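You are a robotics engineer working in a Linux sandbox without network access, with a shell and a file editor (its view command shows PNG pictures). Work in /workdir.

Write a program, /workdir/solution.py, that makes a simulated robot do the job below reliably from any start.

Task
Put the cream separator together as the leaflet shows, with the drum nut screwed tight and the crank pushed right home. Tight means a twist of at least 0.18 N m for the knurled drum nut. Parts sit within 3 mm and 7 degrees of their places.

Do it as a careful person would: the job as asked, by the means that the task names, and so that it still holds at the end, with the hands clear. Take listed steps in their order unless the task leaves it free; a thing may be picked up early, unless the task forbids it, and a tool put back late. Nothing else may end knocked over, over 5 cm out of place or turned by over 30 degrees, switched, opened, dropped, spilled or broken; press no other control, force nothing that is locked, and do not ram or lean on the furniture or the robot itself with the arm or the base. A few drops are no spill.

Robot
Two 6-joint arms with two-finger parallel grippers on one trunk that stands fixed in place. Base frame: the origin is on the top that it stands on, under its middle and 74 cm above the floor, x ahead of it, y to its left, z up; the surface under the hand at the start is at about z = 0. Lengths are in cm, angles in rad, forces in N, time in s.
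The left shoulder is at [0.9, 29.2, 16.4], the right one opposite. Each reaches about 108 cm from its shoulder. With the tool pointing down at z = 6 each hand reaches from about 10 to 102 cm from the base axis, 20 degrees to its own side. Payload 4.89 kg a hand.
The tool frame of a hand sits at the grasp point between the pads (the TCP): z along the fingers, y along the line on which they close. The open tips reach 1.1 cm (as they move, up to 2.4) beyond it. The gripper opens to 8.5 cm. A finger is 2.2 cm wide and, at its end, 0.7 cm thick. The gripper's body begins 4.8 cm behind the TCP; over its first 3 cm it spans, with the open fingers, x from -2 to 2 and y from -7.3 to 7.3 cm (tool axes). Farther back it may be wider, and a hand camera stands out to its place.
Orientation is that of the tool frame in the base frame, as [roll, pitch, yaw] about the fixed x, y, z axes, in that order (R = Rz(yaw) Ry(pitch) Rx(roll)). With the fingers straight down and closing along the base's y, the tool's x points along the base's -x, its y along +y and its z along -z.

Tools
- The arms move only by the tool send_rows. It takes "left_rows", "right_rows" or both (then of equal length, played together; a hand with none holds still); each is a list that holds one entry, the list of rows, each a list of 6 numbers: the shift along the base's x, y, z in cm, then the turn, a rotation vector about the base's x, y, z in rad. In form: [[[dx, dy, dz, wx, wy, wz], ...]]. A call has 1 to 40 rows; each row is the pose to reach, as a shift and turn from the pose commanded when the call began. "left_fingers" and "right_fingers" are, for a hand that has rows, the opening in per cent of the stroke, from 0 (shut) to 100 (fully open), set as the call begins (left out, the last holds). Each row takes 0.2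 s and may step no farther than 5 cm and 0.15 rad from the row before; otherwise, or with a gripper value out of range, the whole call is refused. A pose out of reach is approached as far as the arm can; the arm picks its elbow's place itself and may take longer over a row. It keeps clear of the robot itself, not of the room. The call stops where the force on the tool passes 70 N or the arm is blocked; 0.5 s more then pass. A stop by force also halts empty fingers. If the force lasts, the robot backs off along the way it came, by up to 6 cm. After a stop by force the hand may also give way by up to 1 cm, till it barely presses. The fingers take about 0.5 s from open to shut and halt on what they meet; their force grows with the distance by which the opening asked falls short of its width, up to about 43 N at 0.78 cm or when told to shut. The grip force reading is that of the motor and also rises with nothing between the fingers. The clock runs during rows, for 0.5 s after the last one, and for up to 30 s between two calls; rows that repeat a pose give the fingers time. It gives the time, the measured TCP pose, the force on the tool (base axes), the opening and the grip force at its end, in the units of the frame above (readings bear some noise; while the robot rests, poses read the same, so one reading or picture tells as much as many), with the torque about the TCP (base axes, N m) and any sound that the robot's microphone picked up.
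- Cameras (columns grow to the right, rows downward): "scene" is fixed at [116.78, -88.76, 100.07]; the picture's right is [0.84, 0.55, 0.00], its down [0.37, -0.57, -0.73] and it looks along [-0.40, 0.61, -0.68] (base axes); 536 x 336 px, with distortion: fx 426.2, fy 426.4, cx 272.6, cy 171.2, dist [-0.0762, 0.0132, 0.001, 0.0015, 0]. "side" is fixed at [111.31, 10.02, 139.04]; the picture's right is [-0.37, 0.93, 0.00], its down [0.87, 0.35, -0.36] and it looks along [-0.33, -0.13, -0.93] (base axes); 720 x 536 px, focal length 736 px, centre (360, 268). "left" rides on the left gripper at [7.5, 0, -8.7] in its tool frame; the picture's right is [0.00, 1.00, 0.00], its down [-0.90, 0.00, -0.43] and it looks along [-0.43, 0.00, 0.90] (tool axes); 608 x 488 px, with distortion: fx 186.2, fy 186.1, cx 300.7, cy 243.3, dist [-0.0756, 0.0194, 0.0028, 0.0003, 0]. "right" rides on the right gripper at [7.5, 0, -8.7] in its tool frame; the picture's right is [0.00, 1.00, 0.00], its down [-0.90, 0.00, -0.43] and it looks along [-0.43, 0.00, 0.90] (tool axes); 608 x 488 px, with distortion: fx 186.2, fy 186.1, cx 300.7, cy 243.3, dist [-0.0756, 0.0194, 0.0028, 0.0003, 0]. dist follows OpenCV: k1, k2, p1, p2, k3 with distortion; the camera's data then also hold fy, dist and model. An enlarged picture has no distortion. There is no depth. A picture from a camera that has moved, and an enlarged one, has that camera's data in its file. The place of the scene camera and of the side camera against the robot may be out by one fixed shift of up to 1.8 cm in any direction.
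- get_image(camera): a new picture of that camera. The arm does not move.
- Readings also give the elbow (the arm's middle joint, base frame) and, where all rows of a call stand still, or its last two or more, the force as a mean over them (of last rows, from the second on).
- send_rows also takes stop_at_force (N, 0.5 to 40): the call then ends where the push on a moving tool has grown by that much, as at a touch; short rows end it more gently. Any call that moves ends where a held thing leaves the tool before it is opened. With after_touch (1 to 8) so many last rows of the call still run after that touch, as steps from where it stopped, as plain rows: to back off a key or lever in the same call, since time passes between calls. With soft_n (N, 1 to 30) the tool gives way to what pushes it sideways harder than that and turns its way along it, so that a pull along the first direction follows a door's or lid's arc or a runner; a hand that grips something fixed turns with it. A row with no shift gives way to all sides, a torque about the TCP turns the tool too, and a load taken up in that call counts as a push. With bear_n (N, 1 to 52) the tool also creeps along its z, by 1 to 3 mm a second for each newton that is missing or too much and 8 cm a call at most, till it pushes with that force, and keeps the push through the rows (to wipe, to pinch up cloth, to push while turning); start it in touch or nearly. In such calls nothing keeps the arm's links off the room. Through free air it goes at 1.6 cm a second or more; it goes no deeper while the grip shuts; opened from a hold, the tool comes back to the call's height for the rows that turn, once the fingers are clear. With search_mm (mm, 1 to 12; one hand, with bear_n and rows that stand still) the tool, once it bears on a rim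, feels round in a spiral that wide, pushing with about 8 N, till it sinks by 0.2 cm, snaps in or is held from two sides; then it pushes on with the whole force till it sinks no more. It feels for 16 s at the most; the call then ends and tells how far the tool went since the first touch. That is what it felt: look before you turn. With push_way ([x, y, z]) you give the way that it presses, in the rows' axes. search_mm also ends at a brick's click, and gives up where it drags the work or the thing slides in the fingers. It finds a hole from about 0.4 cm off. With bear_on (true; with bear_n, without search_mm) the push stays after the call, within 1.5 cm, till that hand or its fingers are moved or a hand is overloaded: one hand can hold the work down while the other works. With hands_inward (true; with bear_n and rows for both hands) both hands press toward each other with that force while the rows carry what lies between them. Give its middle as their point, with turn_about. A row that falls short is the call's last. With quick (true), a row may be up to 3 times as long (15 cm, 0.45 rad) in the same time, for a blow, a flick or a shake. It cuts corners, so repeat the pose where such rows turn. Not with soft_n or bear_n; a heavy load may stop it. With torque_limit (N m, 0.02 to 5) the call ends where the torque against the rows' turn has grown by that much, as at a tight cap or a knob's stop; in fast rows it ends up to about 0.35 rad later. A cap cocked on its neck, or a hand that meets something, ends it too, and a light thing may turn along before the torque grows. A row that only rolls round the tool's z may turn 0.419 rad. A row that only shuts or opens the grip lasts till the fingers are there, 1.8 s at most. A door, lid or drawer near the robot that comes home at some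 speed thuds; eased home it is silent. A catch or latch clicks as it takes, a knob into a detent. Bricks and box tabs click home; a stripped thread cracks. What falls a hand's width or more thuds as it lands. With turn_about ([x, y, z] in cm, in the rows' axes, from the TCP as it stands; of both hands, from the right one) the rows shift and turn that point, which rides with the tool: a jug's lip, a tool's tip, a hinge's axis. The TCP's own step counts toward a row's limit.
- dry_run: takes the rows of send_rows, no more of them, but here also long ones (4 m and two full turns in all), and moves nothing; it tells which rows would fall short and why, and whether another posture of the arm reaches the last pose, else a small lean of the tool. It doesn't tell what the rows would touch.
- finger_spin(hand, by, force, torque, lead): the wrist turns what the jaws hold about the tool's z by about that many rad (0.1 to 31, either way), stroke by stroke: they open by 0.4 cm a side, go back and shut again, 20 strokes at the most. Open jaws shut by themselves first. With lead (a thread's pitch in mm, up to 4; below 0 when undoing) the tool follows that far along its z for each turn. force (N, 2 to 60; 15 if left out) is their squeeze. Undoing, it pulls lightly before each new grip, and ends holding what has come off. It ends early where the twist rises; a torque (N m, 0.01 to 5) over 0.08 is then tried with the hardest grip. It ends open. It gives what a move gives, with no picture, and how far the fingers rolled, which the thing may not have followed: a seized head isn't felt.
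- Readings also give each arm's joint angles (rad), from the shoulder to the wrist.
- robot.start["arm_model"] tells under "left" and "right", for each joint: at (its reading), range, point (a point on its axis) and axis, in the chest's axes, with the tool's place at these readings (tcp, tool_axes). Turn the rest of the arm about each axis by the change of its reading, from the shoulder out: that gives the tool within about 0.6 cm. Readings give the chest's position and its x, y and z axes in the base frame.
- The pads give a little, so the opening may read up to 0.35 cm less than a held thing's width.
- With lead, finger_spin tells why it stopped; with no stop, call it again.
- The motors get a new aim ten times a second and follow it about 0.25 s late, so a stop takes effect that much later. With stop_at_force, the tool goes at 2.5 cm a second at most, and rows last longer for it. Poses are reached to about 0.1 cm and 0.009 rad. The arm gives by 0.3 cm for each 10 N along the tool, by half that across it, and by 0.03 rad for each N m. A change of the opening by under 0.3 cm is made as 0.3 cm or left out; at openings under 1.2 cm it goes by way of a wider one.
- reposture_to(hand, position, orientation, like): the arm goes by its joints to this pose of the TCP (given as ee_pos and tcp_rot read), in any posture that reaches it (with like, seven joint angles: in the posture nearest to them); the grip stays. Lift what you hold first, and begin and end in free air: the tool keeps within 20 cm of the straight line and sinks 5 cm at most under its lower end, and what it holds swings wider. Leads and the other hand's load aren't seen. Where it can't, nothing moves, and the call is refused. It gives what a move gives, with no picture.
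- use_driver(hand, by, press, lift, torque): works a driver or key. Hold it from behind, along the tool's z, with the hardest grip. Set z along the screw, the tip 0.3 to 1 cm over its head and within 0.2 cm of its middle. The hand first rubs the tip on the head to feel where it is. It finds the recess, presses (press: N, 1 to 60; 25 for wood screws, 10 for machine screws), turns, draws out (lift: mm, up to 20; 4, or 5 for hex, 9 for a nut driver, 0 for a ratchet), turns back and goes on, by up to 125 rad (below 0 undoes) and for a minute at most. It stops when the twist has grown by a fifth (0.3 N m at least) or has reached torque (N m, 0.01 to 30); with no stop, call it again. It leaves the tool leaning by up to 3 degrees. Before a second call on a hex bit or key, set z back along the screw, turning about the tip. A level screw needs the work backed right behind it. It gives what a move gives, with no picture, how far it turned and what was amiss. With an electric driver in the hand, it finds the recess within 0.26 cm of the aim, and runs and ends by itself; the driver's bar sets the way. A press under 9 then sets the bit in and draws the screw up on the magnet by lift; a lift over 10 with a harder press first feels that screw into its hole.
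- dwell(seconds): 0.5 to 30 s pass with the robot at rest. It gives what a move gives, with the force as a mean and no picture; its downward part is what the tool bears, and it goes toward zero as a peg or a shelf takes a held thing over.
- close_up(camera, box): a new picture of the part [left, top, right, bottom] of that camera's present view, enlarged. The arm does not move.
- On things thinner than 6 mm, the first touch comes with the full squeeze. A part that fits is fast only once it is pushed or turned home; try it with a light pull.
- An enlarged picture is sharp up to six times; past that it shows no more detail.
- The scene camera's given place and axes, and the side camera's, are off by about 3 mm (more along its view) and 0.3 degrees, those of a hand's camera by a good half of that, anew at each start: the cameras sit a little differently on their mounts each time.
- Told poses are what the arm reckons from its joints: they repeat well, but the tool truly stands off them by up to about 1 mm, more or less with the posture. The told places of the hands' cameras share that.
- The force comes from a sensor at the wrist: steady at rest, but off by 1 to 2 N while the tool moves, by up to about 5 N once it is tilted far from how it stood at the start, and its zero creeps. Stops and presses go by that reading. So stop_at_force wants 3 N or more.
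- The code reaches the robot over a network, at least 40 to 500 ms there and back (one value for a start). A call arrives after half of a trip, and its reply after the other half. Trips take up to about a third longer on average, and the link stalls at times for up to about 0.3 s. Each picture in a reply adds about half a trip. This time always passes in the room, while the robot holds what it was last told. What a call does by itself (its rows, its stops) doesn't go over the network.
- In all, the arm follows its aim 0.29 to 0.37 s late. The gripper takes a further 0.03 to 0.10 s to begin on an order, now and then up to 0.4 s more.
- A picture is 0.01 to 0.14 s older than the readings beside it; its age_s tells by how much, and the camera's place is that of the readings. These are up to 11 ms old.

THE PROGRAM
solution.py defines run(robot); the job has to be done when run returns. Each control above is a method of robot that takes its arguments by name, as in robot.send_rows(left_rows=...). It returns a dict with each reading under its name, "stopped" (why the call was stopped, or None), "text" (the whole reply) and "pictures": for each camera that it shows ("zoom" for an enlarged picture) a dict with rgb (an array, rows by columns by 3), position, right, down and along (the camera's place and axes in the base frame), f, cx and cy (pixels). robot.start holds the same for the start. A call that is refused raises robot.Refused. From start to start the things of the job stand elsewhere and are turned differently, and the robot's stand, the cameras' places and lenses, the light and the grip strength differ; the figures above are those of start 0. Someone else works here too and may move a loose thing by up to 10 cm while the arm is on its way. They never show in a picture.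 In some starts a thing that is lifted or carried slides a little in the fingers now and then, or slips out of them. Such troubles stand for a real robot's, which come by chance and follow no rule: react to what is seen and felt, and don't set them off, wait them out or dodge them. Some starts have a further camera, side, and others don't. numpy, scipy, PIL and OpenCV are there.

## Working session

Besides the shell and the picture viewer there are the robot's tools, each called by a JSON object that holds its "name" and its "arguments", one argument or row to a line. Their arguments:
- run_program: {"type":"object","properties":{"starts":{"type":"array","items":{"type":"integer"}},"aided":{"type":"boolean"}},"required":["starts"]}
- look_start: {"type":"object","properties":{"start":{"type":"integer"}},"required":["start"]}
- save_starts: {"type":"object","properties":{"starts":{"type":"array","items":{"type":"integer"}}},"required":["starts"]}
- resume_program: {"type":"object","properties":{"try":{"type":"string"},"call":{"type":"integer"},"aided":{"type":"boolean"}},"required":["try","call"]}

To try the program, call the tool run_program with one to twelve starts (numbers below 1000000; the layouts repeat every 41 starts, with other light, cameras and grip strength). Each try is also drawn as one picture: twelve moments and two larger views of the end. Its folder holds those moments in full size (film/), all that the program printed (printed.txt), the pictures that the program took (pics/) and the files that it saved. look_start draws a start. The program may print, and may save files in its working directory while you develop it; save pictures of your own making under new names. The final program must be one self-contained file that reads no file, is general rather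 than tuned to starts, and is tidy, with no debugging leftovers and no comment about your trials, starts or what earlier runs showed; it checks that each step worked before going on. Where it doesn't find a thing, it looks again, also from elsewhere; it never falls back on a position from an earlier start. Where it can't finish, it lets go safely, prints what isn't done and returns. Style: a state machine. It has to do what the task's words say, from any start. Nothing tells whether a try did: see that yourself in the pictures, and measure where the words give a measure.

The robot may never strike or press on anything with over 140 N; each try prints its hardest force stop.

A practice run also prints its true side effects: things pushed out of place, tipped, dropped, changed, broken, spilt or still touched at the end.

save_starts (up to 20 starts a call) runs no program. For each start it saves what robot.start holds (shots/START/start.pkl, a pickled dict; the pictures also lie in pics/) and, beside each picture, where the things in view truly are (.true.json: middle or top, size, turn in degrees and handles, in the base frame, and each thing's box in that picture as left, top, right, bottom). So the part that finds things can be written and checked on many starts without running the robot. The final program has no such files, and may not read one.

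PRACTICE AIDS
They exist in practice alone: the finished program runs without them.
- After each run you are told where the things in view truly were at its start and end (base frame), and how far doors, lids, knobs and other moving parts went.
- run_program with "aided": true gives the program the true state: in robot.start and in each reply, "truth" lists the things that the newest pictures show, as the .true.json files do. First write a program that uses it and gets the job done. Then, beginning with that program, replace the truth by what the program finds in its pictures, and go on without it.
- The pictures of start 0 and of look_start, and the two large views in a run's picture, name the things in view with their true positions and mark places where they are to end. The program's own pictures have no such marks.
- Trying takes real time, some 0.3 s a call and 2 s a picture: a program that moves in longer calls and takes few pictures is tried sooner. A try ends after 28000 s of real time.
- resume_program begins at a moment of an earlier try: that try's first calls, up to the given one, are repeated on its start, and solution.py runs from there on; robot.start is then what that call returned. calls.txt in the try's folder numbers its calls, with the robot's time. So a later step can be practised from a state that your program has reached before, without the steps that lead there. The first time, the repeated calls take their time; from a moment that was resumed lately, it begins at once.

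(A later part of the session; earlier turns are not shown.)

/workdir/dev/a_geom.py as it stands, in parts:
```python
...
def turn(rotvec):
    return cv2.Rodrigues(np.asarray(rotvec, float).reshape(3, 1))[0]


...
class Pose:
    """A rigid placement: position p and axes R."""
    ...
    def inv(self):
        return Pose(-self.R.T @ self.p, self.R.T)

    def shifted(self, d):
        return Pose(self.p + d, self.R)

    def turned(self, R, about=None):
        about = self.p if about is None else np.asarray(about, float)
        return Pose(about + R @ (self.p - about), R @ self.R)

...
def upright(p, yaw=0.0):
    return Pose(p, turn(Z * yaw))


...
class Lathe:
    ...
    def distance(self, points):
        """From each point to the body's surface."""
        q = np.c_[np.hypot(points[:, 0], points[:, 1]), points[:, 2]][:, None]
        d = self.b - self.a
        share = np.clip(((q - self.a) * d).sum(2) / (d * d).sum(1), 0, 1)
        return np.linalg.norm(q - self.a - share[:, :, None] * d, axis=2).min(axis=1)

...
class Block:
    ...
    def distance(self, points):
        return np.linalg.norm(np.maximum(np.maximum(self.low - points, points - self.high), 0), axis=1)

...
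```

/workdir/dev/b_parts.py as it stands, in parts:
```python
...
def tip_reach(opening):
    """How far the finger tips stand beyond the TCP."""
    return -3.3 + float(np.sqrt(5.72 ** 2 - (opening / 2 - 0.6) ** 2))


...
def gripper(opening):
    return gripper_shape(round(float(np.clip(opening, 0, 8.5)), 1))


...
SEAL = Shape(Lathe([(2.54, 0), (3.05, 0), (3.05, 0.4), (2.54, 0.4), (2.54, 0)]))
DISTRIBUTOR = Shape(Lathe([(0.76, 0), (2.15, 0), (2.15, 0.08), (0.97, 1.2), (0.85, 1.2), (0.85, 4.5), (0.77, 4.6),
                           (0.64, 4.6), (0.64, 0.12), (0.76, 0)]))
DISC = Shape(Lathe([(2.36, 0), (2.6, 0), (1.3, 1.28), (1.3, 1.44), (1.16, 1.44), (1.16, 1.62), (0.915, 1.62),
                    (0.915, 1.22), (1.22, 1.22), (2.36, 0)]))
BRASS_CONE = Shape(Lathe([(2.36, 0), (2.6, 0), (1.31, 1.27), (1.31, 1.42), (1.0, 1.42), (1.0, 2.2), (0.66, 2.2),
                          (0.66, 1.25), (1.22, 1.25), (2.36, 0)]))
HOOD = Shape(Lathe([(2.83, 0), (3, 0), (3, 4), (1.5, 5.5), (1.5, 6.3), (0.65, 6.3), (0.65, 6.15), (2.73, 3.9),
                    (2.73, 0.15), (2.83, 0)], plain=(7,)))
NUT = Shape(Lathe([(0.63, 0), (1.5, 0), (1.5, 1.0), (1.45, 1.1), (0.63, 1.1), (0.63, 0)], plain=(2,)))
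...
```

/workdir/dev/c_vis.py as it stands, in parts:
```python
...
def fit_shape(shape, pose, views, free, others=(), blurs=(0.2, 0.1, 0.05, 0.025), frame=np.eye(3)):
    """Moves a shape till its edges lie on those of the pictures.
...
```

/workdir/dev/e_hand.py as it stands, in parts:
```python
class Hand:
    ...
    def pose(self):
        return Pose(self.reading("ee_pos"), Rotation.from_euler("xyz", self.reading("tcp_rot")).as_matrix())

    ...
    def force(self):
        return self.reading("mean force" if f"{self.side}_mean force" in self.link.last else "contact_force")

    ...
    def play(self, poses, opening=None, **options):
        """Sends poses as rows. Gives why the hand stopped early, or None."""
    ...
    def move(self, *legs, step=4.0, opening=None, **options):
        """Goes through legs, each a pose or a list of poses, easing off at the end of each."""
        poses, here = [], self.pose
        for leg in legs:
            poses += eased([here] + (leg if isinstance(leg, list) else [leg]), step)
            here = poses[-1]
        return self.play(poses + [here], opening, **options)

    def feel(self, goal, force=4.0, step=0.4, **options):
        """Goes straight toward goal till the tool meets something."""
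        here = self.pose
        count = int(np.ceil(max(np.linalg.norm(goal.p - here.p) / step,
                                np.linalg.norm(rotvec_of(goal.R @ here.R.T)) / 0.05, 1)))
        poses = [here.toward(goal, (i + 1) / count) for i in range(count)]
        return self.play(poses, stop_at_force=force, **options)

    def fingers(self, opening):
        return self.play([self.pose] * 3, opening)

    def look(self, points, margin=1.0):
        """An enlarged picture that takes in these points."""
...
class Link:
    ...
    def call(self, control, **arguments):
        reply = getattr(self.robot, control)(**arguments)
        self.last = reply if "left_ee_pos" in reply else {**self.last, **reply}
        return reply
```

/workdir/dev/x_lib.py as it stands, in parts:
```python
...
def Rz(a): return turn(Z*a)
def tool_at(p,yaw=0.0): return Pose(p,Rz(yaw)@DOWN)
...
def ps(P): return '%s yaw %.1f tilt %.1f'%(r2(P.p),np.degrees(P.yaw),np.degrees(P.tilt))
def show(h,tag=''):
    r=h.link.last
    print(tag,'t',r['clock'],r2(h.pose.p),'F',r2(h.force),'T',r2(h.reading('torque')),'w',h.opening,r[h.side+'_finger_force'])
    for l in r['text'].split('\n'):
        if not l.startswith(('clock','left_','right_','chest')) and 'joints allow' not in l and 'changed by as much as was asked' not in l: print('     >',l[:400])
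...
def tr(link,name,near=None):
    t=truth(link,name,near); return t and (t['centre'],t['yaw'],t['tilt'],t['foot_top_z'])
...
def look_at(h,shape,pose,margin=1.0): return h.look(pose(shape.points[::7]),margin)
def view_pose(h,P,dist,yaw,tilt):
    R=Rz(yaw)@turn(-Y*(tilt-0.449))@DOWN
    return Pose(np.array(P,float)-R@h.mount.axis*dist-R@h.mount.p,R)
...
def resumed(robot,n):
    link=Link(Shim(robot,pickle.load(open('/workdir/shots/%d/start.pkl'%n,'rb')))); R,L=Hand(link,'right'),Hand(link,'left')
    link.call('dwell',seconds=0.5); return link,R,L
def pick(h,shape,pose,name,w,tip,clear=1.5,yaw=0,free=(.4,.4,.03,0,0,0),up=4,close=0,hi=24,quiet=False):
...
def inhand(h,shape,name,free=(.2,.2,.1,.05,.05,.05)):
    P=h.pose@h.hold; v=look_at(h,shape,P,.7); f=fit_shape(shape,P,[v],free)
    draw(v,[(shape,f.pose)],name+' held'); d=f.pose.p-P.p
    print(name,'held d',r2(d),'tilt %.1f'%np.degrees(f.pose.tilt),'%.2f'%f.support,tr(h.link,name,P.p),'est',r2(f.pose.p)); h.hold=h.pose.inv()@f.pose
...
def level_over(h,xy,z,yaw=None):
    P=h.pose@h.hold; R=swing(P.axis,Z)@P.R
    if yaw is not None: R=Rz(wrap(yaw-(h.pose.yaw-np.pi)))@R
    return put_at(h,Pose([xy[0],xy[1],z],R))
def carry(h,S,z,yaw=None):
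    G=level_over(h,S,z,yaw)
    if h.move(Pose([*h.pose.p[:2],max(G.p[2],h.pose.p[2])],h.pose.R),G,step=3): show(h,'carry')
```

{"name": "resume_program", "arguments": {
  "try": "014_start0",
  "call": 42,
  "aided": true
}}

```text
start 0: the program ran to its end; ended at 117 s after 26 calls; force stops 0; side effects: sep seal is still touched; picture: runs/016_start0/film.png
truly, at the start (base frame, cm): separator stand middle [50.5, 7.9, 5.2], turned -86.0 degrees; drum bottom middle [29.4, -34.7, 4.9], turned 5.0 degrees; drum seal middle [39.4, -30.2, 1.9], turned 90.0 degrees; milk distributor middle [39.4, -21.8, 3.1], turned 90.0 degrees; cone disc middle [69.4, -41.7, 1.3], turned -25.0 degrees; cone disc middle [64.6, -30.2, 2.5], turned 90.0 degrees; cone disc middle [64.6, -21.8, 2.5], turned 90.0 degrees; cone disc middle [63.3, -3.6, 0.8], turned 178.0 degrees; cone disc middle [60.8, -42.4, 1.6], turned 70.0 degrees; cone disc middle [56.2, -30.2, 2.5], turned 90.0 degrees; cone disc middle [56.2, -21.8, 2.5], turned 90.0 degrees; brass cone middle [66.8, 5.6, 1.1], turned 143.0 degrees; drum hood middle [39.4, -13.4, 4.0], turned 90.0 degrees; milk float middle [47.5, -27.5, 1.8], turned -82.0 degrees; milk stopper middle [47.8, -21.8, 4.6], turned 90.0 degrees; separator crank middle [47.9, -13.5, 1.8], turned 90.0 degrees
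truly, at the end (base frame, cm): separator stand middle [50.5, 7.9, 5.2], turned -86.0 degrees; drum bottom middle [50.4, 10.2, 10.7], turned 7.0 degrees; drum seal middle [39.9, -30.2, 13.1], turned 91.0 degrees; milk distributor middle [39.4, -21.8, 3.1], turned 90.0 degrees; cone disc middle [69.4, -41.7, 1.3], turned -26.0 degrees; cone disc middle [64.6, -30.2, 2.5], turned 90.0 degrees; cone disc middle [64.6, -21.8, 2.5], turned 90.0 degrees; cone disc middle [63.3, -3.6, 0.8], turned 178.0 degrees; cone disc middle [60.8, -42.4, 1.6], turned 70.0 degrees; cone disc middle [56.2, -30.2, 2.5], turned 90.0 degrees; cone disc middle [56.2, -21.8, 2.5], turned 90.0 degrees; brass cone middle [66.8, 5.6, 1.1], turned 143.0 degrees; drum hood middle [39.4, -13.4, 4.0], turned 90.0 degrees; milk float middle [47.5, -27.5, 1.8], turned -82.0 degrees; milk stopper middle [47.8, -21.8, 4.6], turned 90.0 degrees; separator crank middle [47.9, -13.5, 1.8], turned 90.0 degrees
grip [39.44, -30.18, 3.57] w 6.09 4.8 F [-0.1, 0.04, 0.11] ([39.4, -30.2, 1.9], 90.0, 0, [1.7, 2.1]) None
side [39.85, -30.2, 3.58] w 6.09 5.2 F [-2.7, 0.8, 0.4] ([39.8, -30.2, 1.9], 90.0, 0, [1.7, 2.1]) None
open [39.89, -30.22, 3.6] w 7.0 0.1 F [-0.76, 0.09, 0.11] ([39.8, -30.2, 1.9], 90.0, 0, [1.7, 2.1]) None
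tool axes [[-0.0, 0.71, 0.71], [1.0, 0.0, 0.0], [0.0, 0.71, -0.71]]
above [42.67, -31.12, 5.5] w 0.84 0.0 F [-1.7, 0.6, 0.9] ([39.8, -30.2, 1.9], 90.0, 0, [1.7, 2.1]) None
[39.81, -30.21, 1.7] yaw 0.0 tilt 0.0 0.7039847151447032 [39.4, -30.21, 0.8] yaw 0.0 tilt 0.0 0.8010354865141879
A [ 42.67692481 -30.21309925   0.        ]
pre [42.69, -31.14, 4.88] w 0.84 0.0 F [-1.4, 0.2, 0.8] ([39.8, -30.2, 1.9], 90.0, 0, [1.7, 2.1]) None
down [42.68, -31.13, 4.23] w 0.84 0.1 F [-1.5, 0.6, 0.6] ([39.8, -30.2, 1.9], 90.0, 0, [1.7, 2.1]) None
[42.68, -30.2, 1.74]
shut [42.66, -31.13, 4.23] w 0.49 39.7 F [-2.6, 0.6, 0.86] ([39.9, -30.2, 1.9], 90.0, 1, [1.7, 2.2]) None
up [42.66, -31.13, 4.63] w 0.49 39.5 F [-1.9, 0.8, 0.5] ([39.9, -30.2, 2.3], 91.0, 0, [2.1, 2.5]) None
up [42.66, -31.12, 4.99] w 0.49 40.0 F [-1.6, 0.3, 0.2] ([39.9, -30.2, 2.6], 91.0, 0, [2.4, 2.8]) None
up [42.64, -31.13, 5.39] w 0.49 39.5 F [-1.5, 0.7, 0.0] ([39.8, -30.2, 3.0], 91.0, 0, [2.8, 3.3]) None
([39.9, -30.2, 13.1], 91.0, 0, [12.8, 13.3]) 0.49 [42.65, -30.14, 12.91]
```

```bash
cd /workdir; tail -8 runs/016_start0/calls.txt; ls runs/016_start0 runs/016_start0/pics | tr '\n' ' '; F=$(ls runs/016_start0/pics/*zoom.png | tail -8 | sed -n '1p;3p;4p;8p'); python3 dev/ut.py pics/m.png 4 0.55 $F
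```

```text
61 111.0 s send_rows
62 111.2 s close_up
63 112.5 s send_rows
64 112.8 s close_up
65 114.2 s send_rows
66 114.4 s close_up
67 116.7 s send_rows
68 116.9 s close_up
runs/016_start0: calls.txt film film.png o001_above.jpg pics printed.txt solution.py  runs/016_start0/pics: 062_zoom.json 062_zoom.png 064_zoom.json 064_zoom.png 066_zoom.json 066_zoom.png 072_zoom.json 072_zoom.png 073_zoom.json 073_zoom.png 075_zoom.json 075_zoom.png 077_zoom.json 077_zoom.png 080_zoom.json 080_zoom.png 082_zoom.json 082_zoom.png 084_zoom.json 084_zoom.png 086_zoom.json 086_zoom.png 089_zoom.json 089_zoom.png 
```

View /workdir/pics/m.png

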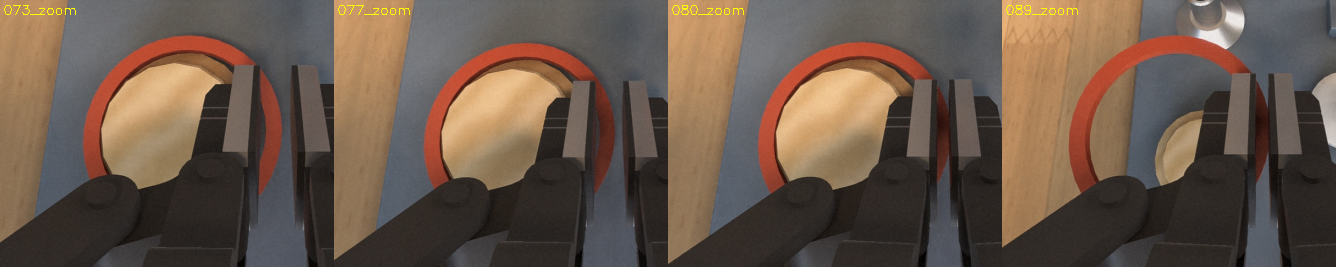

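```bash
cd /workdir/dev; cat >> x_lib.py <<'EOF'
def settle(h,G,n=2):
    for k in range(n):
        if np.linalg.norm(h.pose.p-G.p)<0.025: break
        h.play([G]*2)
def res0(robot):
    link,R,L=resumed(robot,0)
    R.correction=Pose([-0.048,0.05,0],turn([0.00482,-0.00025,-0.00012])); return link,R,L,np.array([50.38,10.19,0])
EOF
cat > e11.py <<'EOF'
def run(robot):
    link,R,L,S=res0(robot); h=R
    R.hold=R.pose.inv()@upright([39.87,-30.18,12.87]); inhand(R,SEAL,'drum seal',(.2,.2,.2,.05,.05,0))
    G=level_over(R,S,8.05)
    for dz in (0,2,4,6): print('clear',dz,gripper(.5).distance(G.shifted(Z*dz),S+np.linspace(8.2,15.6,30)[:,None]*Z).min()-.6)
    R.move(R.pose.shifted(Z*5),level_over(R,S,17)); inhand(R,SEAL,'drum seal',(.2,.2,.2,.05,.05,0))
    R.move(level_over(R,S,9)); inhand(R,SEAL,'drum seal',(.2,.2,.2,.05,.05,0)); L.look([S+Z*9],5)
    R.feel(level_over(R,S,7.9),step=.1,force=3); show(R,'down'); print(ps(R.pose@R.hold)); L.look([S+Z*9],5); print(tr(link,'drum seal'))
    R.fingers(0.9); show(R,'open'); L.look([S+Z*9],5); print(tr(link,'drum seal'))
    R.move(R.pose.shifted(Z*12)); L.look([S+Z*9],5); print(tr(link,'drum seal'))
    R.move(tool_at([*S[:2]-[5,15],24]))
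    pick(R,DISTRIBUTOR,upright([39.4,-21.8,0.8]),'milk distributor',1.7,3.0,up=4); inhand(R,DISTRIBUTOR,'milk distributor',(.2,.2,.1,.05,.05,0))
    carry(R,S,16.2); inhand(R,DISTRIBUTOR,'milk distributor',(.2,.2,.1,.05,.05,0)); R.move(level_over(R,S,16.0)); L.look([S+Z*16],4)
    R.feel(level_over(R,S,7.8),step=.4); show(R,'down'); print(ps(R.pose@R.hold)); L.look([S+Z*11],5); print(tr(link,'milk distributor'),tr(link,'drum seal'))
    R.fingers(3); R.move(tool_at([*S[:2],22])); L.look([S+Z*11],5); print(tr(link,'milk distributor'),tr(link,'drum seal'))
    pick(R,DISC,upright([56.2,-21.8,1.7]),'cone disc',2.6,1.15,up=4); inhand(R,DISC,'cone disc',(.2,.2,.1,.05,.05,0))
    carry(R,S,16.2); inhand(R,DISC,'cone disc',(.2,.2,.1,.05,.05,0)); R.move(level_over(R,S,16.0)); L.look([S+Z*16],4)
    R.feel(level_over(R,S,7.8),step=.4); show(R,'down'); print(ps(R.pose@R.hold)); L.look([S+Z*11],5); print(tr(link,'cone disc',S))
    R.fingers(4); R.move(tool_at([*S[:2],22])); L.look([S+Z*11],5); print(tr(link,'cone disc',S),tr(link,'drum seal'))
EOF
./mk.sh a_geom.py b_parts.py c_vis.py d_arm.py e_hand.py x_lib.py e11.py
```

```text
(no output)
```

{"name": "resume_program", "arguments": {
  "try": "016_start0",
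  "call": 68,
  "aided": true
}}

```text
start 0: the program ran to its end; ended at 194 s after 46 calls; force stops 0; side effects: none; picture: runs/017_start0/film.png
truly, at the start (base frame, cm): separator stand middle [50.5, 7.9, 5.2], turned -86.0 degrees; drum bottom middle [29.4, -34.7, 4.9], turned 5.0 degrees; drum seal middle [39.4, -30.2, 1.9], turned 90.0 degrees; milk distributor middle [39.4, -21.8, 3.1], turned 90.0 degrees; cone disc middle [69.4, -41.7, 1.3], turned -25.0 degrees; cone disc middle [64.6, -30.2, 2.5], turned 90.0 degrees; cone disc middle [64.6, -21.8, 2.5], turned 90.0 degrees; cone disc middle [63.3, -3.6, 0.8], turned 178.0 degrees; cone disc middle [60.8, -42.4, 1.6], turned 70.0 degrees; cone disc middle [56.2, -30.2, 2.5], turned 90.0 degrees; cone disc middle [56.2, -21.8, 2.5], turned 90.0 degrees; brass cone middle [66.8, 5.6, 1.1], turned 143.0 degrees; drum hood middle [39.4, -13.4, 4.0], turned 90.0 degrees; milk float middle [47.5, -27.5, 1.8], turned -82.0 degrees; milk stopper middle [47.8, -21.8, 4.6], turned 90.0 degrees; separator crank middle [47.9, -13.5, 1.8], turned 90.0 degrees
truly, at the end (base frame, cm): separator stand middle [50.5, 7.9, 5.2], turned -86.0 degrees; drum bottom middle [50.4, 10.2, 10.7], turned 7.0 degrees; drum seal middle [50.5, 10.2, 7.8], turned 94.0 degrees; milk distributor middle [50.4, 10.2, 10.3], turned 90.0 degrees; cone disc middle [69.4, -41.7, 1.3], turned -26.0 degrees; cone disc middle [64.6, -30.2, 2.5], turned 90.0 degrees; cone disc middle [64.6, -21.8, 2.5], turned 90.0 degrees; cone disc middle [63.3, -3.6, 0.8], turned 178.0 degrees; cone disc middle [60.8, -42.4, 1.6], turned 70.0 degrees; cone disc middle [56.2, -30.2, 2.5], turned 90.0 degrees; cone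 disc middle [50.4, 10.2, 8.9], turned 90.0 degrees; brass cone middle [66.8, 5.6, 1.1], turned 143.0 degrees; drum hood middle [39.4, -13.4, 4.0], turned 90.0 degrees; milk float middle [47.5, -27.5, 1.8], turned -82.0 degrees; milk stopper middle [47.8, -21.8, 4.6], turned 90.0 degrees; separator crank middle [47.9, -13.5, 1.8], turned 90.0 degrees
drum seal held d [-0.06, -0.02, -0.08] tilt 0.8 0.62 ([39.9, -30.2, 13.1], 91.0, 0, [12.8, 13.3]) est [39.81, -30.2, 12.79]
clear 0 0.6429578028535298
clear 2 0.6432967680873701
clear 4 0.6439095433650578
clear 6 0.6445223186427455
drum seal held d [-0.02, 0.14, 0.04] tilt 0.9 0.57 ([50.4, 10.3, 17.3], 94.0, 2, [17.0, 17.7]) est [50.36, 10.27, 17.04]
drum seal held d [0.02, 0.04, 0.05] tilt 1.3 0.52 ([50.4, 10.3, 9.3], 94.0, 2, [9.0, 9.6]) est [50.4, 10.24, 9.04]
down t 129.0 [53.22, 9.09, 10.45] F [-1.8, 0.6, 1.4] T [-0.2, -0.22, -0.15] w 0.45 39.3
[50.38, 10.2, 7.93] yaw -0.1 tilt 0.1
([50.4, 10.2, 8.1], 94.0, 1, [7.9, 8.4])
open t 130.7 [53.23, 9.08, 10.46] F [-1.9, 0.6, 1.44] T [-0.24, -0.22, -0.14] w 1.01 0.1
([50.4, 10.2, 7.8], 94.0, 0, [7.6, 8.0])
([50.4, 10.2, 7.8], 94.0, 0, [7.6, 8.0])
milk distributor seen [39.41, -21.83, 0.78] yaw 0.0 tilt 0.0 0.63 ([39.4, -21.8, 3.1], 90.0, 0, [0.8, 5.4])
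grip t 146.7 [39.44, -21.87, 6.18] F [-0.22, -0.28, 0.42] T [0.03, -0.02, 0.01] w 1.71 42.6
milk distributor held d [0.05, -0.09, -0.01] tilt 0.2 0.60 ([39.4, -21.8, 7.0], 90.0, 0, [4.7, 9.3]) est [39.43, -21.91, 4.74]
milk distributor held d [-0.04, 0.03, -0.02] tilt 0.3 0.63 ([50.4, 10.3, 18.5], 90.0, 0, [16.2, 20.8]) est [50.36, 10.24, 16.17]
down t 161.2 [50.4, 10.22, 13.4] F [0.0, -0.1, 0.7] T [0.05, -0.01, 0.03] w 1.71 42.6
[50.36, 10.21, 7.98] yaw 0.0 tilt 0.2
([50.4, 10.2, 10.3], 90.0, 0, [8.0, 12.6]) ([50.5, 10.2, 7.8], 94.0, 0, [7.6, 8.0])
([50.4, 10.2, 10.3], 90.0, 0, [8.0, 12.6]) ([50.5, 10.2, 7.8], 94.0, 0, [7.6, 8.0])
cone disc seen [56.19, -21.83, 1.68] yaw 0.0 tilt 0.0 0.71 ([56.2, -21.8, 2.5], 90.0, 0, [1.7, 3.3])
grip t 175.3 [56.16, -21.77, 5.25] F [-0.01, -0.09, 0.37] T [0.03, 0.0, 0.02] w 2.59 43.0
cone disc held d [0.02, 0.03, 0.01] tilt 0.2 0.60 ([56.2, -21.8, 6.5], 90.0, 0, [5.7, 7.3]) est [56.22, -21.81, 5.67]
cone disc held d [-0.01, -0.0, -0.01] tilt 0.2 0.64 ([50.4, 10.2, 17.0], 90.0, 0, [16.2, 17.8]) est [50.37, 10.2, 16.15]
down t 189.7 [50.35, 10.23, 11.65] F [0.1, 0.1, 0.7] T [-0.03, 0.0, 0.02] w 2.59 43.3
[50.39, 10.2, 8.08] yaw 0.1 tilt 0.3
([50.4, 10.2, 8.9], 90.0, 0, [8.1, 9.7])
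([50.4, 10.2, 8.9], 90.0, 0, [8.1, 9.7]) ([50.5, 10.2, 7.8], 94.0, 0, [7.6, 8.0])
```

```bash
cd /workdir/dev; tail -1 ../runs/017_start0/calls.txt; cat > e12.py <<'EOF'
def run(robot):
    link,R,L,S=res0(robot); h=R
    F=(.2,.2,.1,.05,.05,0)
    def job(shape,name,p,w,tip,z,free=(.4,.4,.03,0,0,0)):
        pick(R,shape,upright(p),name,w,tip,up=4,free=free)
        carry(R,S,16.2); inhand(R,shape,name,F); R.move(level_over(R,S,16.0))
        R.feel(level_over(R,S,z),step=.4); show(R,'down'); print(ps(R.pose@R.hold))
        R.fingers(w+1.4); R.move(tool_at([*S[:2],22])); L.look([S+Z*12],5); print(tr(link,name,S),[t['foot_top_z'] for t in link.last['truth'] if t['name']==name and abs(t['centre'][1]-10.2)<.5])
    for p in ([56.2,-30.2,1.7],[64.6,-30.2,1.7],[64.6,-21.8,1.7],[63.3,-3.6,0],[60.8,-42.4,.8]):
        job(DISC,'cone disc',p,2.6,1.15,7.8)
    job(DISC,'cone disc',[69.4,-41.7,.5],2.6,1.15,7.8,(.4,.4,.3,.2,.2,0))
    job(BRASS_CONE,'brass cone',[66.8,5.6,0],2.0,1.5,7.8)
    job(HOOD,'drum hood',[39.4,-13.4,.8],3.0,5.55,7.5)
EOF
./mk.sh a_geom.py b_parts.py c_vis.py d_arm.py e_hand.py x_lib.py e12.py
```

```text
114 193.9 s close_up
```

{"name": "resume_program", "arguments": {
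  "try": "017_start0",
  "call": 114,
  "aided": true
}}

```text
start 0: the program ran to its end; ended at 403 s after 105 calls; force stops 1, the hardest at 70 N; side effects: none; picture: runs/018_start0/film.png
truly, at the start (base frame, cm): separator stand middle [50.5, 7.9, 5.2], turned -86.0 degrees; drum bottom middle [29.4, -34.7, 4.9], turned 5.0 degrees; drum seal middle [39.4, -30.2, 1.9], turned 90.0 degrees; milk distributor middle [39.4, -21.8, 3.1], turned 90.0 degrees; cone disc middle [69.4, -41.7, 1.3], turned -25.0 degrees; cone disc middle [64.6, -30.2, 2.5], turned 90.0 degrees; cone disc middle [64.6, -21.8, 2.5], turned 90.0 degrees; cone disc middle [63.3, -3.6, 0.8], turned 178.0 degrees; cone disc middle [60.8, -42.4, 1.6], turned 70.0 degrees; cone disc middle [56.2, -30.2, 2.5], turned 90.0 degrees; cone disc middle [56.2, -21.8, 2.5], turned 90.0 degrees; brass cone middle [66.8, 5.6, 1.1], turned 143.0 degrees; drum hood middle [39.4, -13.4, 4.0], turned 90.0 degrees; milk float middle [47.5, -27.5, 1.8], turned -82.0 degrees; milk stopper middle [47.8, -21.8, 4.6], turned 90.0 degrees; separator crank middle [47.9, -13.5, 1.8], turned 90.0 degrees
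truly, at the end (base frame, cm): separator stand middle [50.5, 7.9, 5.2], turned -86.0 degrees; drum bottom middle [50.4, 10.2, 10.7], turned 7.0 degrees; drum seal middle [50.4, 10.1, 7.8], turned 92.0 degrees; milk distributor middle [50.4, 10.3, 10.3], turned 90.0 degrees; cone disc middle [69.6, -42.5, 1.3], turned -30.0 degrees; cone disc middle [64.7, -29.7, 2.5], turned 83.0 degrees; cone disc middle [50.4, 10.3, 9.4], turned 94.0 degrees; cone disc middle [50.3, 10.3, 9.9], turned 178.0 degrees; cone disc middle [50.3, 10.3, 10.4], turned 75.0 degrees; cone disc middle [56.3, -30.0, 2.5], turned 93.0 degrees; cone disc middle [50.4, 10.3, 8.9], turned 90.0 degrees; brass cone middle [62.7, -2.7, 1.1], turned 142.0 degrees; drum hood middle [50.4, 10.2, 11.2], turned 91.0 degrees; milk float middle [47.6, -27.4, 1.8], turned -82.0 degrees; milk stopper middle [47.7, -21.3, 4.6], turned 90.0 degrees; separator crank middle [47.9, -13.4, 1.8], turned 90.0 degrees
42.42, 4.3] F [0.01, -0.13, 0.73] T [0.01, 0.03, 0.02] w 2.59 42.4
     > stops so far: 1, the hardest at 70 N
cone disc held d [0.02, 0.0, -0.06] tilt 0.3 0.63 ([50.4, 10.2, 9.9], 178.0, 0, [9.1, 10.7]) est [50.35, 10.19, 16.18]
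down t 323.0 [50.39, 10.3, 13.13] F [0.0, 0.0, 0.6] T [0.0, 0.0, 0.03] w 2.55 42.8
     > stops so far: 1, the hardest at 70 N
[50.36, 10.23, 9.54] yaw 0.5 tilt 0.3
([50.4, 10.2, 9.9], 178.0, 0, [9.1, 10.7]) [[8.6, 10.2], [9.1, 10.7], [9.6, 11.2], [8.1, 9.7]]
cone disc seen [69.43, -41.82, 0.48] yaw 0.5 tilt 11.2 0.65 ([69.6, -41.8, 1.3], -26.0, 11, [0.0, 2.6])
grip t 338.0 [69.59, -41.77, 4.63] F [0.24, 1.77, 10.27] T [0.09, 0.1, -0.01] w 0.0 32.6
     > stops so far: 1, the hardest at 70 N
lift t 339.3 [69.53, -41.85, 7.17] F [0.4, -0.2, 0.5] T [0.02, 0.05, 0.01] w 0.0 28.3
     > stops so far: 1, the hardest at 70 N
     > stopped in row 4 (right hand): the held thing left the tool; the commanded pose is now the measured one
cone disc held d [0.07, 0.09, -0.0] tilt 3.4 0.05 ([50.4, 10.2, 9.9], 178.0, 0, [9.1, 10.7]) est [50.43, 10.29, 16.18]
down t 350.0 [49.56, 10.71, 17.91] F [0.6, 0.3, 0.9] T [-0.02, 0.14, -0.02] w 0.0 28.7
     > stops so far: 1, the hardest at 70 N
[50.34, 10.19, 13.86] yaw -0.0 tilt 0.2
([50.4, 10.2, 9.9], 178.0, 0, [9.1, 10.7]) [[8.6, 10.2], [9.1, 10.7], [9.6, 11.2], [8.1, 9.7]]
brass cone seen [66.95, 5.46, -0.0] yaw 0.0 tilt 0.0 0.02 ([62.7, -2.7, 1.1], 142.0, 0, [0.0, 2.2])
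grip t 363.0 [66.99, 5.44, 3.88] F [0.12, -0.17, 0.38] T [0.01, 0.0, 0.03] w 0.0 34.3
     > stops so far: 1, the hardest at 70 N
brass cone held d [0.19, -0.06, 0.02] tilt 0.7 0.03 ([62.7, -2.7, 1.1], 142.0, 0, [0.0, 2.2]) est [50.62, 10.13, 16.19]
down t 372.8 [50.15, 10.23, 17.99] F [0.2, -0.1, 1.2] T [0.05, -0.02, 0.04] w 0.0 35.1
     > stops so far: 1, the hardest at 70 N
[50.34, 10.17, 14.13] yaw 0.0 tilt 0.4
([62.7, -2.7, 1.1], 142.0, 0, [0.0, 2.2]) []
drum hood seen [39.29, -13.33, 0.79] yaw 0.0 tilt 0.0 0.71 ([39.3, -13.3, 4.0], 91.0, 0, [0.8, 7.1])
grip t 385.5 [39.31, -13.35, 8.72] F [-0.15, -0.31, 0.27] T [0.04, -0.06, 0.03] w 3.01 42.5
     > stops so far: 1, the hardest at 70 N
drum hood held d [0.04, -0.06, 0.02] tilt 0.1 0.73 ([50.4, 10.2, 19.4], 91.0, 0, [16.2, 22.5]) est [50.43, 10.15, 16.21]
down t 398.9 [50.35, 10.2, 15.9] F [0.1, 0.3, 0.6] T [0.03, 0.03, 0.02] w 3.01 42.3
     > stops so far: 1, the hardest at 70 N
[50.37, 10.17, 7.99] yaw -0.0 tilt 0.2
([50.4, 10.2, 11.2], 91.0, 0, [8.0, 14.3]) [[8.0, 14.3]]
```

```bash
cd /workdir; grep -v "stops so far" runs/018_start0/printed.txt | head -32 | cut -c1-220; ls runs/018_start0
```

```text
cone disc seen [56.21, -30.24, 1.68] yaw 0.0 tilt 0.0 0.68 ([56.2, -30.2, 2.5], 90.0, 0, [1.7, 3.3])
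grip t 205.7 [56.27, -30.25, 5.67] F [-1.86, 0.56, 9.39] T [0.09, 0.1, 0.03] w 0.0 33.0
lift t 207.0 [56.2, -30.29, 7.86] F [0.2, -0.3, 0.0] T [0.05, 0.03, 0.01] w 0.0 31.4
     > stopped in row 4 (right hand): the held thing left the tool; the commanded pose is now the measured one
cone disc held d [0.21, 0.09, 0.03] tilt 1.5 0.02 ([50.4, 10.2, 8.9], 90.0, 0, [8.1, 9.7]) est [50.53, 10.29, 16.21]
down t 216.6 [50.19, 10.07, 17.99] F [-0.2, -0.1, 1.4] T [0.05, -0.04, 0.01] w 0.0 31.1
[50.45, 10.2, 14.03] yaw -0.0 tilt 0.1
([50.4, 10.3, 8.9], 90.0, 0, [8.1, 9.7]) [[8.1, 9.7]]
cone disc seen [64.62, -30.37, 1.69] yaw 0.0 tilt 0.0 0.57 ([64.6, -30.3, 2.5], 90.0, 1, [1.6, 3.4])
grip t 230.5 [64.62, -30.33, 5.25] F [0.18, 0.08, 1.01] T [0.03, 0.05, 0.03] w 2.59 42.8
lift t 231.6 [64.65, -30.32, 5.68] F [0.4, -2.7, 4.7] T [-0.02, 0.07, 0.04] w 0.0 35.0
     > stopped in row 3 (right hand): the force on the tool passed its limit at 70 N (the readings are from after the stop); the commanded pose is now the measured one
cone disc held d [0.21, -0.02, 0.02] tilt 0.9 0.03 ([50.4, 10.3, 8.9], 90.0, 0, [8.1, 9.7]) est [50.54, 10.3, 16.11]
down t 241.0 [50.13, 10.2, 17.99] F [0.2, 0.2, 1.2] T [-0.01, 0.02, 0.03] w 0.0 34.0
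[50.37, 10.14, 14.45] yaw -0.1 tilt 0.3
([50.4, 10.3, 8.9], 90.0, 0, [8.1, 9.7]) [[8.1, 9.7]]
cone disc seen [64.63, -21.56, 1.67] yaw 0.0 tilt 0.0 0.45 ([64.7, -21.5, 2.5], 93.0, 4, [1.4, 3.5])
grip t 254.7 [64.65, -21.56, 5.23] F [0.0, -0.05, 0.62] T [-0.02, 0.01, 0.03] w 2.59 42.3
cone disc held d [0.05, -0.06, -0.03] tilt 1.0 0.64 ([50.5, 10.2, 17.0], 94.0, 1, [16.2, 17.8]) est [50.51, 10.16, 16.15]
down t 268.4 [50.44, 10.26, 12.14] F [-0.1, 0.1, 0.9] T [0.0, -0.02, 0.02] w 2.59 42.7
[50.42, 10.22, 8.55] yaw 0.0 tilt 0.1
([50.4, 10.3, 9.4], 94.0, 0, [8.6, 10.2]) [[8.6, 10.2], [8.1, 9.7]]
cone disc seen [63.28, -3.63, -0.03] yaw 0.0 tilt 0.0 0.60 ([63.3, -3.6, 0.8], 178.0, 0, [0.0, 1.6])
grip t 281.4 [63.29, -3.68, 3.54] F [-0.15, 0.14, 1.64] T [-0.02, 0.03, 0.02] w 2.59 42.8
cone disc held d [0.04, -0.07, 0.01] tilt 0.3 0.62 ([50.4, 10.2, 17.0], 178.0, 0, [16.2, 17.8]) est [50.44, 10.15, 16.17]
down t 293.9 [50.36, 10.23, 12.63] F [0.0, -0.3, 1.4] T [0.05, 0.0, 0.03] w 2.59 42.5
[50.36, 10.18, 9.06] yaw 0.0 tilt 0.4
([50.4, 10.2, 9.9], 178.0, 0, [9.1, 10.7]) [[8.6, 10.2], [9.1, 10.7], [8.1, 9.7]]
cone disc seen [60.89, -42.49, 0.78] yaw 0.0 tilt 0.0 0.64 ([60.9, -42.4, 1.6], 70.0, 0, [0.8, 2.4])
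grip t 308.7 [60.89, -42.42, 4.3] F [0.01, -0.13, 0.73] T [0.01, 0.03, 0.02] w 2.59 42.4
cone disc held d [0.02, 0.0, -0.06] tilt 0.3 0.63 ([50.4, 10.2, 9.9], 178.0, 0, [9.1, 10.7]) est [50.35, 10.19, 16.18]
down t 323.0 [50.39, 10.3, 13.13] F [0.0, 0.0, 0.6] T [0.0, 0.0, 0.03] w 2.55 42.8
calls.txt
film
film.png
o001_cone_disc_pick.jpg
o002_cone_disc_held.jpg
o003_cone_disc_pick.jpg
o004_cone_disc_held.jpg
o005_cone_disc_pick.jpg
o006_cone_disc_held.jpg
o007_cone_disc_pick.jpg
o008_cone_disc_held.jpg
o009_cone_disc_pick.jpg
o010_cone_disc_held.jpg
o011_cone_disc_pick.jpg
o012_cone_disc_held.jpg
o013_brass_cone_pick.jpg
o014_brass_cone_held.jpg
o015_drum_hood_pick.jpg
o016_drum_hood_held.jpg
pics
printed.txt
solution.py
```

```bash
cd /workdir/dev; cat > e13.py <<'EOF'
def run(robot):
    link,R,L,S=res0(robot); h=R
    p=np.array([63.29,-3.64,0])
    R.move(tool_at([*p[:2],22]),tool_at([*p[:2],6]),opening=5)
    v=look_at(R,DISC,upright(p)); f=fit_shape(DISC,upright(p),[v],(.4,.4,0,0,0,0)); p=f.pose.p; print(p,f.support)
    for lev in (1.55,1.45,1.35,1.25,1.15,1.05,.95,.85,.7,.5,.3,.1):
        w=min(2.6+max(1.15-lev,0)*2.3,5.2)
        G=tool_at([*p[:2],lev+tip_reach(w)]); R.move(G,opening=w+1.2); settle(R,G)
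        for ask in (w-.3,w-.6):
            R.play([G]*4,opening=ask)
            print('lev %.2f ask %.2f w %.2f tip %.2f f %.1f Fz %.1f'%(lev,ask,R.opening,R.pose.p[2]-tip_reach(R.opening),link.last['right_finger_force'],R.force[2]))
        R.play([G]*3,opening=w+1.2)
    R.move(tool_at([*p[:2],6]))
    R.move(view_pose(R,p+Z*1,11,0,1.1)); v=look_at(R,DISC,upright(p),.2); print(tr(link,'cone disc',p))
EOF
./mk.sh a_geom.py b_parts.py c_vis.py d_arm.py e_hand.py x_lib.py e13.py
```

```text
(no output)
```

{"name": "resume_program", "arguments": {
  "try": "017_start0",
  "call": 114,
  "aided": true
}}

```text
start 0: the program ran to its end; ended at 307 s after 78 calls; force stops 1, the hardest at 70 N; side effects: none; picture: runs/019_start0/film.png
truly, at the start (base frame, cm): separator stand middle [50.5, 7.9, 5.2], turned -86.0 degrees; drum bottom middle [29.4, -34.7, 4.9], turned 5.0 degrees; drum seal middle [39.4, -30.2, 1.9], turned 90.0 degrees; milk distributor middle [39.4, -21.8, 3.1], turned 90.0 degrees; cone disc middle [69.4, -41.7, 1.3], turned -25.0 degrees; cone disc middle [64.6, -30.2, 2.5], turned 90.0 degrees; cone disc middle [64.6, -21.8, 2.5], turned 90.0 degrees; cone disc middle [63.3, -3.6, 0.8], turned 178.0 degrees; cone disc middle [60.8, -42.4, 1.6], turned 70.0 degrees; cone disc middle [56.2, -30.2, 2.5], turned 90.0 degrees; cone disc middle [56.2, -21.8, 2.5], turned 90.0 degrees; brass cone middle [66.8, 5.6, 1.1], turned 143.0 degrees; drum hood middle [39.4, -13.4, 4.0], turned 90.0 degrees; milk float middle [47.5, -27.5, 1.8], turned -82.0 degrees; milk stopper middle [47.8, -21.8, 4.6], turned 90.0 degrees; separator crank middle [47.9, -13.5, 1.8], turned 90.0 degrees
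truly, at the end (base frame, cm): separator stand middle [50.5, 7.9, 5.2], turned -86.0 degrees; drum bottom middle [50.4, 10.2, 10.7], turned 7.0 degrees; drum seal middle [50.4, 10.1, 7.8], turned 92.0 degrees; milk distributor middle [50.4, 10.2, 10.3], turned 90.0 degrees; cone disc middle [69.4, -41.7, 1.3], turned -26.0 degrees; cone disc middle [64.6, -30.2, 2.5], turned 90.0 degrees; cone disc middle [64.6, -21.8, 2.5], turned 90.0 degrees; cone disc middle [64.0, -3.6, 0.8], turned 171.0 degrees; cone disc middle [60.8, -42.4, 1.6], turned 70.0 degrees; cone disc middle [56.2, -30.2, 2.5], turned 90.0 degrees; cone disc middle [50.4, 10.2, 8.9], turned 90.0 degrees; brass cone middle [66.8, 5.6, 1.1], turned 143.0 degrees; drum hood middle [39.4, -13.4, 4.0], turned 90.0 degrees; milk float middle [47.5, -27.5, 1.8], turned -82.0 degrees; milk stopper middle [47.8, -21.8, 4.6], turned 90.0 degrees; separator crank middle [47.9, -13.5, 1.8], turned 90.0 degrees
[63.26484485 -3.64654548  0.        ] 0.5926793526525329
lev 1.55 ask 2.30 w 2.31 tip 1.55 f 0.0 Fz 0.2
lev 1.55 ask 2.00 w 2.03 tip 1.58 f 0.2 Fz 1.6
lev 1.45 ask 2.30 w 2.31 tip 1.45 f 0.1 Fz 0.0
lev 1.45 ask 2.00 w 1.99 tip 1.61 f 0.3 Fz 4.5
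lev 1.35 ask 2.30 w 2.34 tip 1.41 f 0.8 Fz 1.6
lev 1.35 ask 2.00 w 1.96 tip 1.55 f 0.7 Fz 6.9
lev 1.25 ask 2.30 w 2.42 tip 1.35 f 0.6 Fz 2.6
lev 1.25 ask 2.00 w 1.96 tip 1.58 f 0.3 Fz 10.0
lev 1.15 ask 2.30 w 2.31 tip 1.53 f 0.1 Fz 3.6
lev 1.15 ask 2.00 w 2.06 tip 1.54 f 1.1 Fz 10.9
lev 1.05 ask 2.53 w 2.59 tip 1.13 f 0.9 Fz 2.8
lev 1.05 ask 2.23 w 2.59 tip 1.14 f 18.9 Fz 6.3
lev 0.95 ask 2.76 w 2.80 tip 1.04 f 0.1 Fz 1.7
lev 0.95 ask 2.46 w 2.55 tip 1.11 f 20.4 Fz 5.8
lev 0.85 ask 2.99 w 3.01 tip 0.92 f 0.8 Fz 3.0
lev 0.85 ask 2.69 w 2.69 tip 1.05 f 11.9 Fz 8.2
lev 0.70 ask 3.33 w 3.33 tip 0.75 f 0.1 Fz 0.4
lev 0.70 ask 3.03 w 3.04 tip 0.89 f 1.1 Fz 8.0
lev 0.50 ask 3.79 w 3.85 tip 0.51 f 0.4 Fz 0.3
lev 0.50 ask 3.49 w 3.36 tip 0.74 f 2.3 Fz 7.2
lev 0.30 ask 4.25 w 4.30 tip 0.31 f 0.1 Fz 0.4
lev 0.30 ask 3.95 w 3.95 tip 0.43 f 1.7 Fz 5.3
lev 0.10 ask 4.71 w 4.76 tip 0.06 f 0.2 Fz 1.1
lev 0.10 ask 4.42 w 4.23 tip 0.29 f 3.6 Fz 6.2
([64.0, -3.6, 0.8], 171.0, 0, [0.0, 1.6])
```

```bash
cd /workdir; tail -4 runs/019_start0/calls.txt; ls runs/019_start0/pics | tail -3; F=$(ls runs/019_start0/pics/*zoom.png | tail -1); python3 dev/ut.py pics/m.png 2 0.9 $F runs/018_start0/o011_cone_disc_pick.jpg
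```

```text
189 302.5 s send_rows
190 304.1 s send_rows
191 306.6 s send_rows
192 306.8 s close_up
150_zoom.png
233_zoom.json
233_zoom.png
```

View /workdir/pics/m.png

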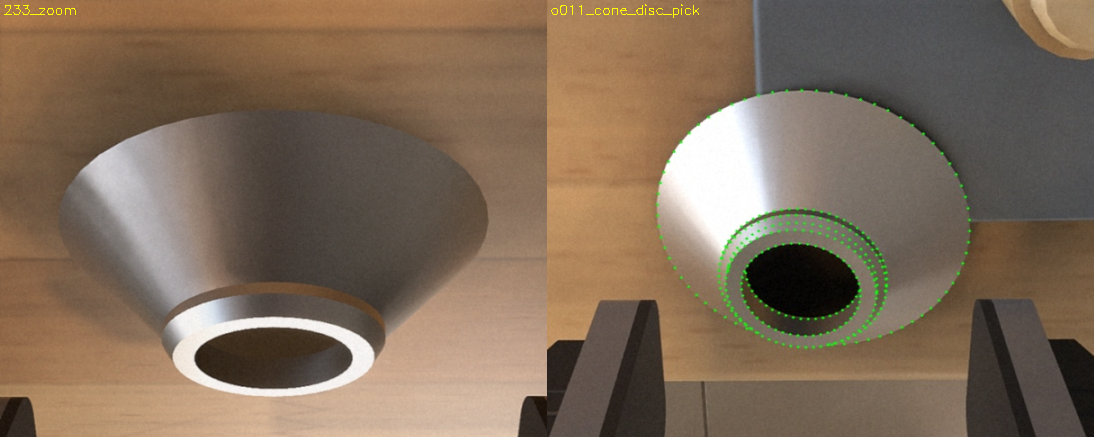

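```bash
cd /workdir/dev
tail -1 ../runs/018_start0/calls.txt; cat > e14.py <<'EOF'
def run(robot):
    link,R,L,S=res0(robot); h=R
    F=(.2,.2,.1,.05,.05,0)
    pick(R,NUT,upright([45.9,-38.1,.8]),'nut',3.0,.2,up=4,free=(.5,.5,.3,0,0,0))
    carry(R,S,16.2); inhand(R,NUT,'nut',F); R.move(level_over(R,S,16.0)); L.look([S+Z*15.5],2.5)
    R.feel(level_over(R,S,14),step=.1); show(R,'down'); print(ps(R.pose@R.hold)); L.look([S+Z*15.5],2.5)
    for k in range(3):
        P=R.pose; R.play([P.turned(Rz(-0.14*(i+1))) for i in range(10)],bear_n=5,torque_limit=0.12); show(R,'turn'); print(ps(R.pose@R.hold))
    L.look([S+Z*15.5],2.5)
    for k in range(3):
        link.call('finger_spin',hand='right',by=12,force=25,torque=0.3,lead=1.5); show(R,'spin'); print(ps(R.pose@R.hold)); L.look([S+Z*15.5],2.5)
    R.move(tool_at([*S[:2],22])); L.look([S+Z*12],5); print(tr(link,'drum hood'),tr(link,'drum bottom'))
EOF
./mk.sh a_geom.py b_parts.py c_vis.py d_arm.py e_hand.py x_lib.py e14.py
```

```text
219 402.6 s close_up
```

{"name": "resume_program", "arguments": {
  "try": "018_start0",
  "call": 219,
  "aided": true
}}

```text
start 0: the program ran to its end; ended at 601 s after 25 calls; force stops 1, the hardest at 70 N; side effects: none; picture: runs/020_start0/film.png
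truly, at the start (base frame, cm): separator stand middle [50.5, 7.9, 5.2], turned -86.0 degrees; drum bottom middle [29.4, -34.7, 4.9], turned 5.0 degrees; drum seal middle [39.4, -30.2, 1.9], turned 90.0 degrees; milk distributor middle [39.4, -21.8, 3.1], turned 90.0 degrees; cone disc middle [69.4, -41.7, 1.3], turned -25.0 degrees; cone disc middle [64.6, -30.2, 2.5], turned 90.0 degrees; cone disc middle [64.6, -21.8, 2.5], turned 90.0 degrees; cone disc middle [63.3, -3.6, 0.8], turned 178.0 degrees; cone disc middle [60.8, -42.4, 1.6], turned 70.0 degrees; cone disc middle [56.2, -30.2, 2.5], turned 90.0 degrees; cone disc middle [56.2, -21.8, 2.5], turned 90.0 degrees; brass cone middle [66.8, 5.6, 1.1], turned 143.0 degrees; drum hood middle [39.4, -13.4, 4.0], turned 90.0 degrees; milk float middle [47.5, -27.5, 1.8], turned -82.0 degrees; milk stopper middle [47.8, -21.8, 4.6], turned 90.0 degrees; separator crank middle [47.9, -13.5, 1.8], turned 90.0 degrees
truly, at the end (base frame, cm): 
nut seen [46.04, -38.01, 0.92] yaw 0.0 tilt 0.0 0.68 None
grip t 414.9 [46.05, -38.02, 3.49] F [-0.19, -0.08, 0.63] T [0.02, 0.02, 0.01] w 2.87 42.2
     > stops so far: 1, the hardest at 70 N
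nut held d [0.03, -0.07, -0.05] tilt 0.5 0.64 None est [50.41, 10.12, 16.13]
down t 428.0 [50.37, 10.23, 17.89] F [-0.1, 0.0, 0.5] T [-0.04, -0.01, 0.04] w 2.87 42.6
     > stops so far: 1, the hardest at 70 N
[50.36, 10.17, 15.27] yaw 0.1 tilt 0.1
turn t 431.1 [50.35, 10.23, 17.85] F [0.4, -0.6, 3.1] T [0.08, 0.03, 0.05] w 2.87 42.4
     > stops so far: 1, the hardest at 70 N
[50.29, 10.21, 15.23] yaw -80.0 tilt 0.2
turn t 433.6 [50.41, 10.14, 17.83] F [-1.1, 1.0, 3.3] T [0.06, 0.06, 0.05] w 2.87 43.3
     > right hand out of reach, approached as far as the arm can: row 8 (row 8: joint 6 at its end (1 is at the shoulder); short by 0.0 cm and 0.122 rad)
     > stops so far: 1, the hardest at 70 N
[50.36, 10.2, 15.21] yaw -136.9 tilt 0.3
turn t 434.6 [50.41, 10.14, 17.83] F [-1.3, 0.8, 3.2] T [0.08, 0.03, 0.04] w 2.87 43.3
     > right hand out of reach, approached as far as the arm can: row 1 (row 1: joint 6 at its end (1 is at the shoulder); short by 0.0 cm and 0.14 rad)
     > stops so far: 1, the hardest at 70 N
[50.36, 10.2, 15.21] yaw -136.9 tilt 0.3
spin t 487.1 [50.35, 10.15, 17.57] F [-0.01, -0.29, 0.3] T [0.04, -0.02, 0.02] w 4.23 0.0
     > stops so far: 1, the hardest at 70 N
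     > fingers rolled: 12.008
     > strokes: 5
[50.29, 10.14, 14.95] yaw -104.6 tilt 0.7
spin t 538.5 [50.38, 10.14, 17.32] F [0.04, -0.06, 0.21] T [0.04, 0.0, 0.04] w 4.38 0.1
     > stops so far: 1, the hardest at 70 N
     > fingers rolled: 12.008
     > strokes: 5
[50.33, 10.08, 14.7] yaw -71.8 tilt 1.0
spin t 597.3 [50.42, 10.26, 17.0] F [0.09, -0.29, 0.09] T [0.06, 0.03, 0.03] w 4.23 0.1
     > stops so far: 1, the hardest at 70 N
     > fingers rolled: 11.292
     > strokes: 6
     > stopped: the twist at the wrist rose to the torque asked for
[50.52, 10.19, 14.38] yaw 38.6 tilt 1.2
None None
```

```bash
cd /workdir; tail -1 runs/020_start0/calls.txt; F=$(ls runs/020_start0/pics/*zoom.png | tail -7 | sed -n '1p;2p;4p;5p;6p;7p'); python3 dev/ut.py pics/m.png 3 0.7 $F
```

```text
244 600.4 s close_up
```

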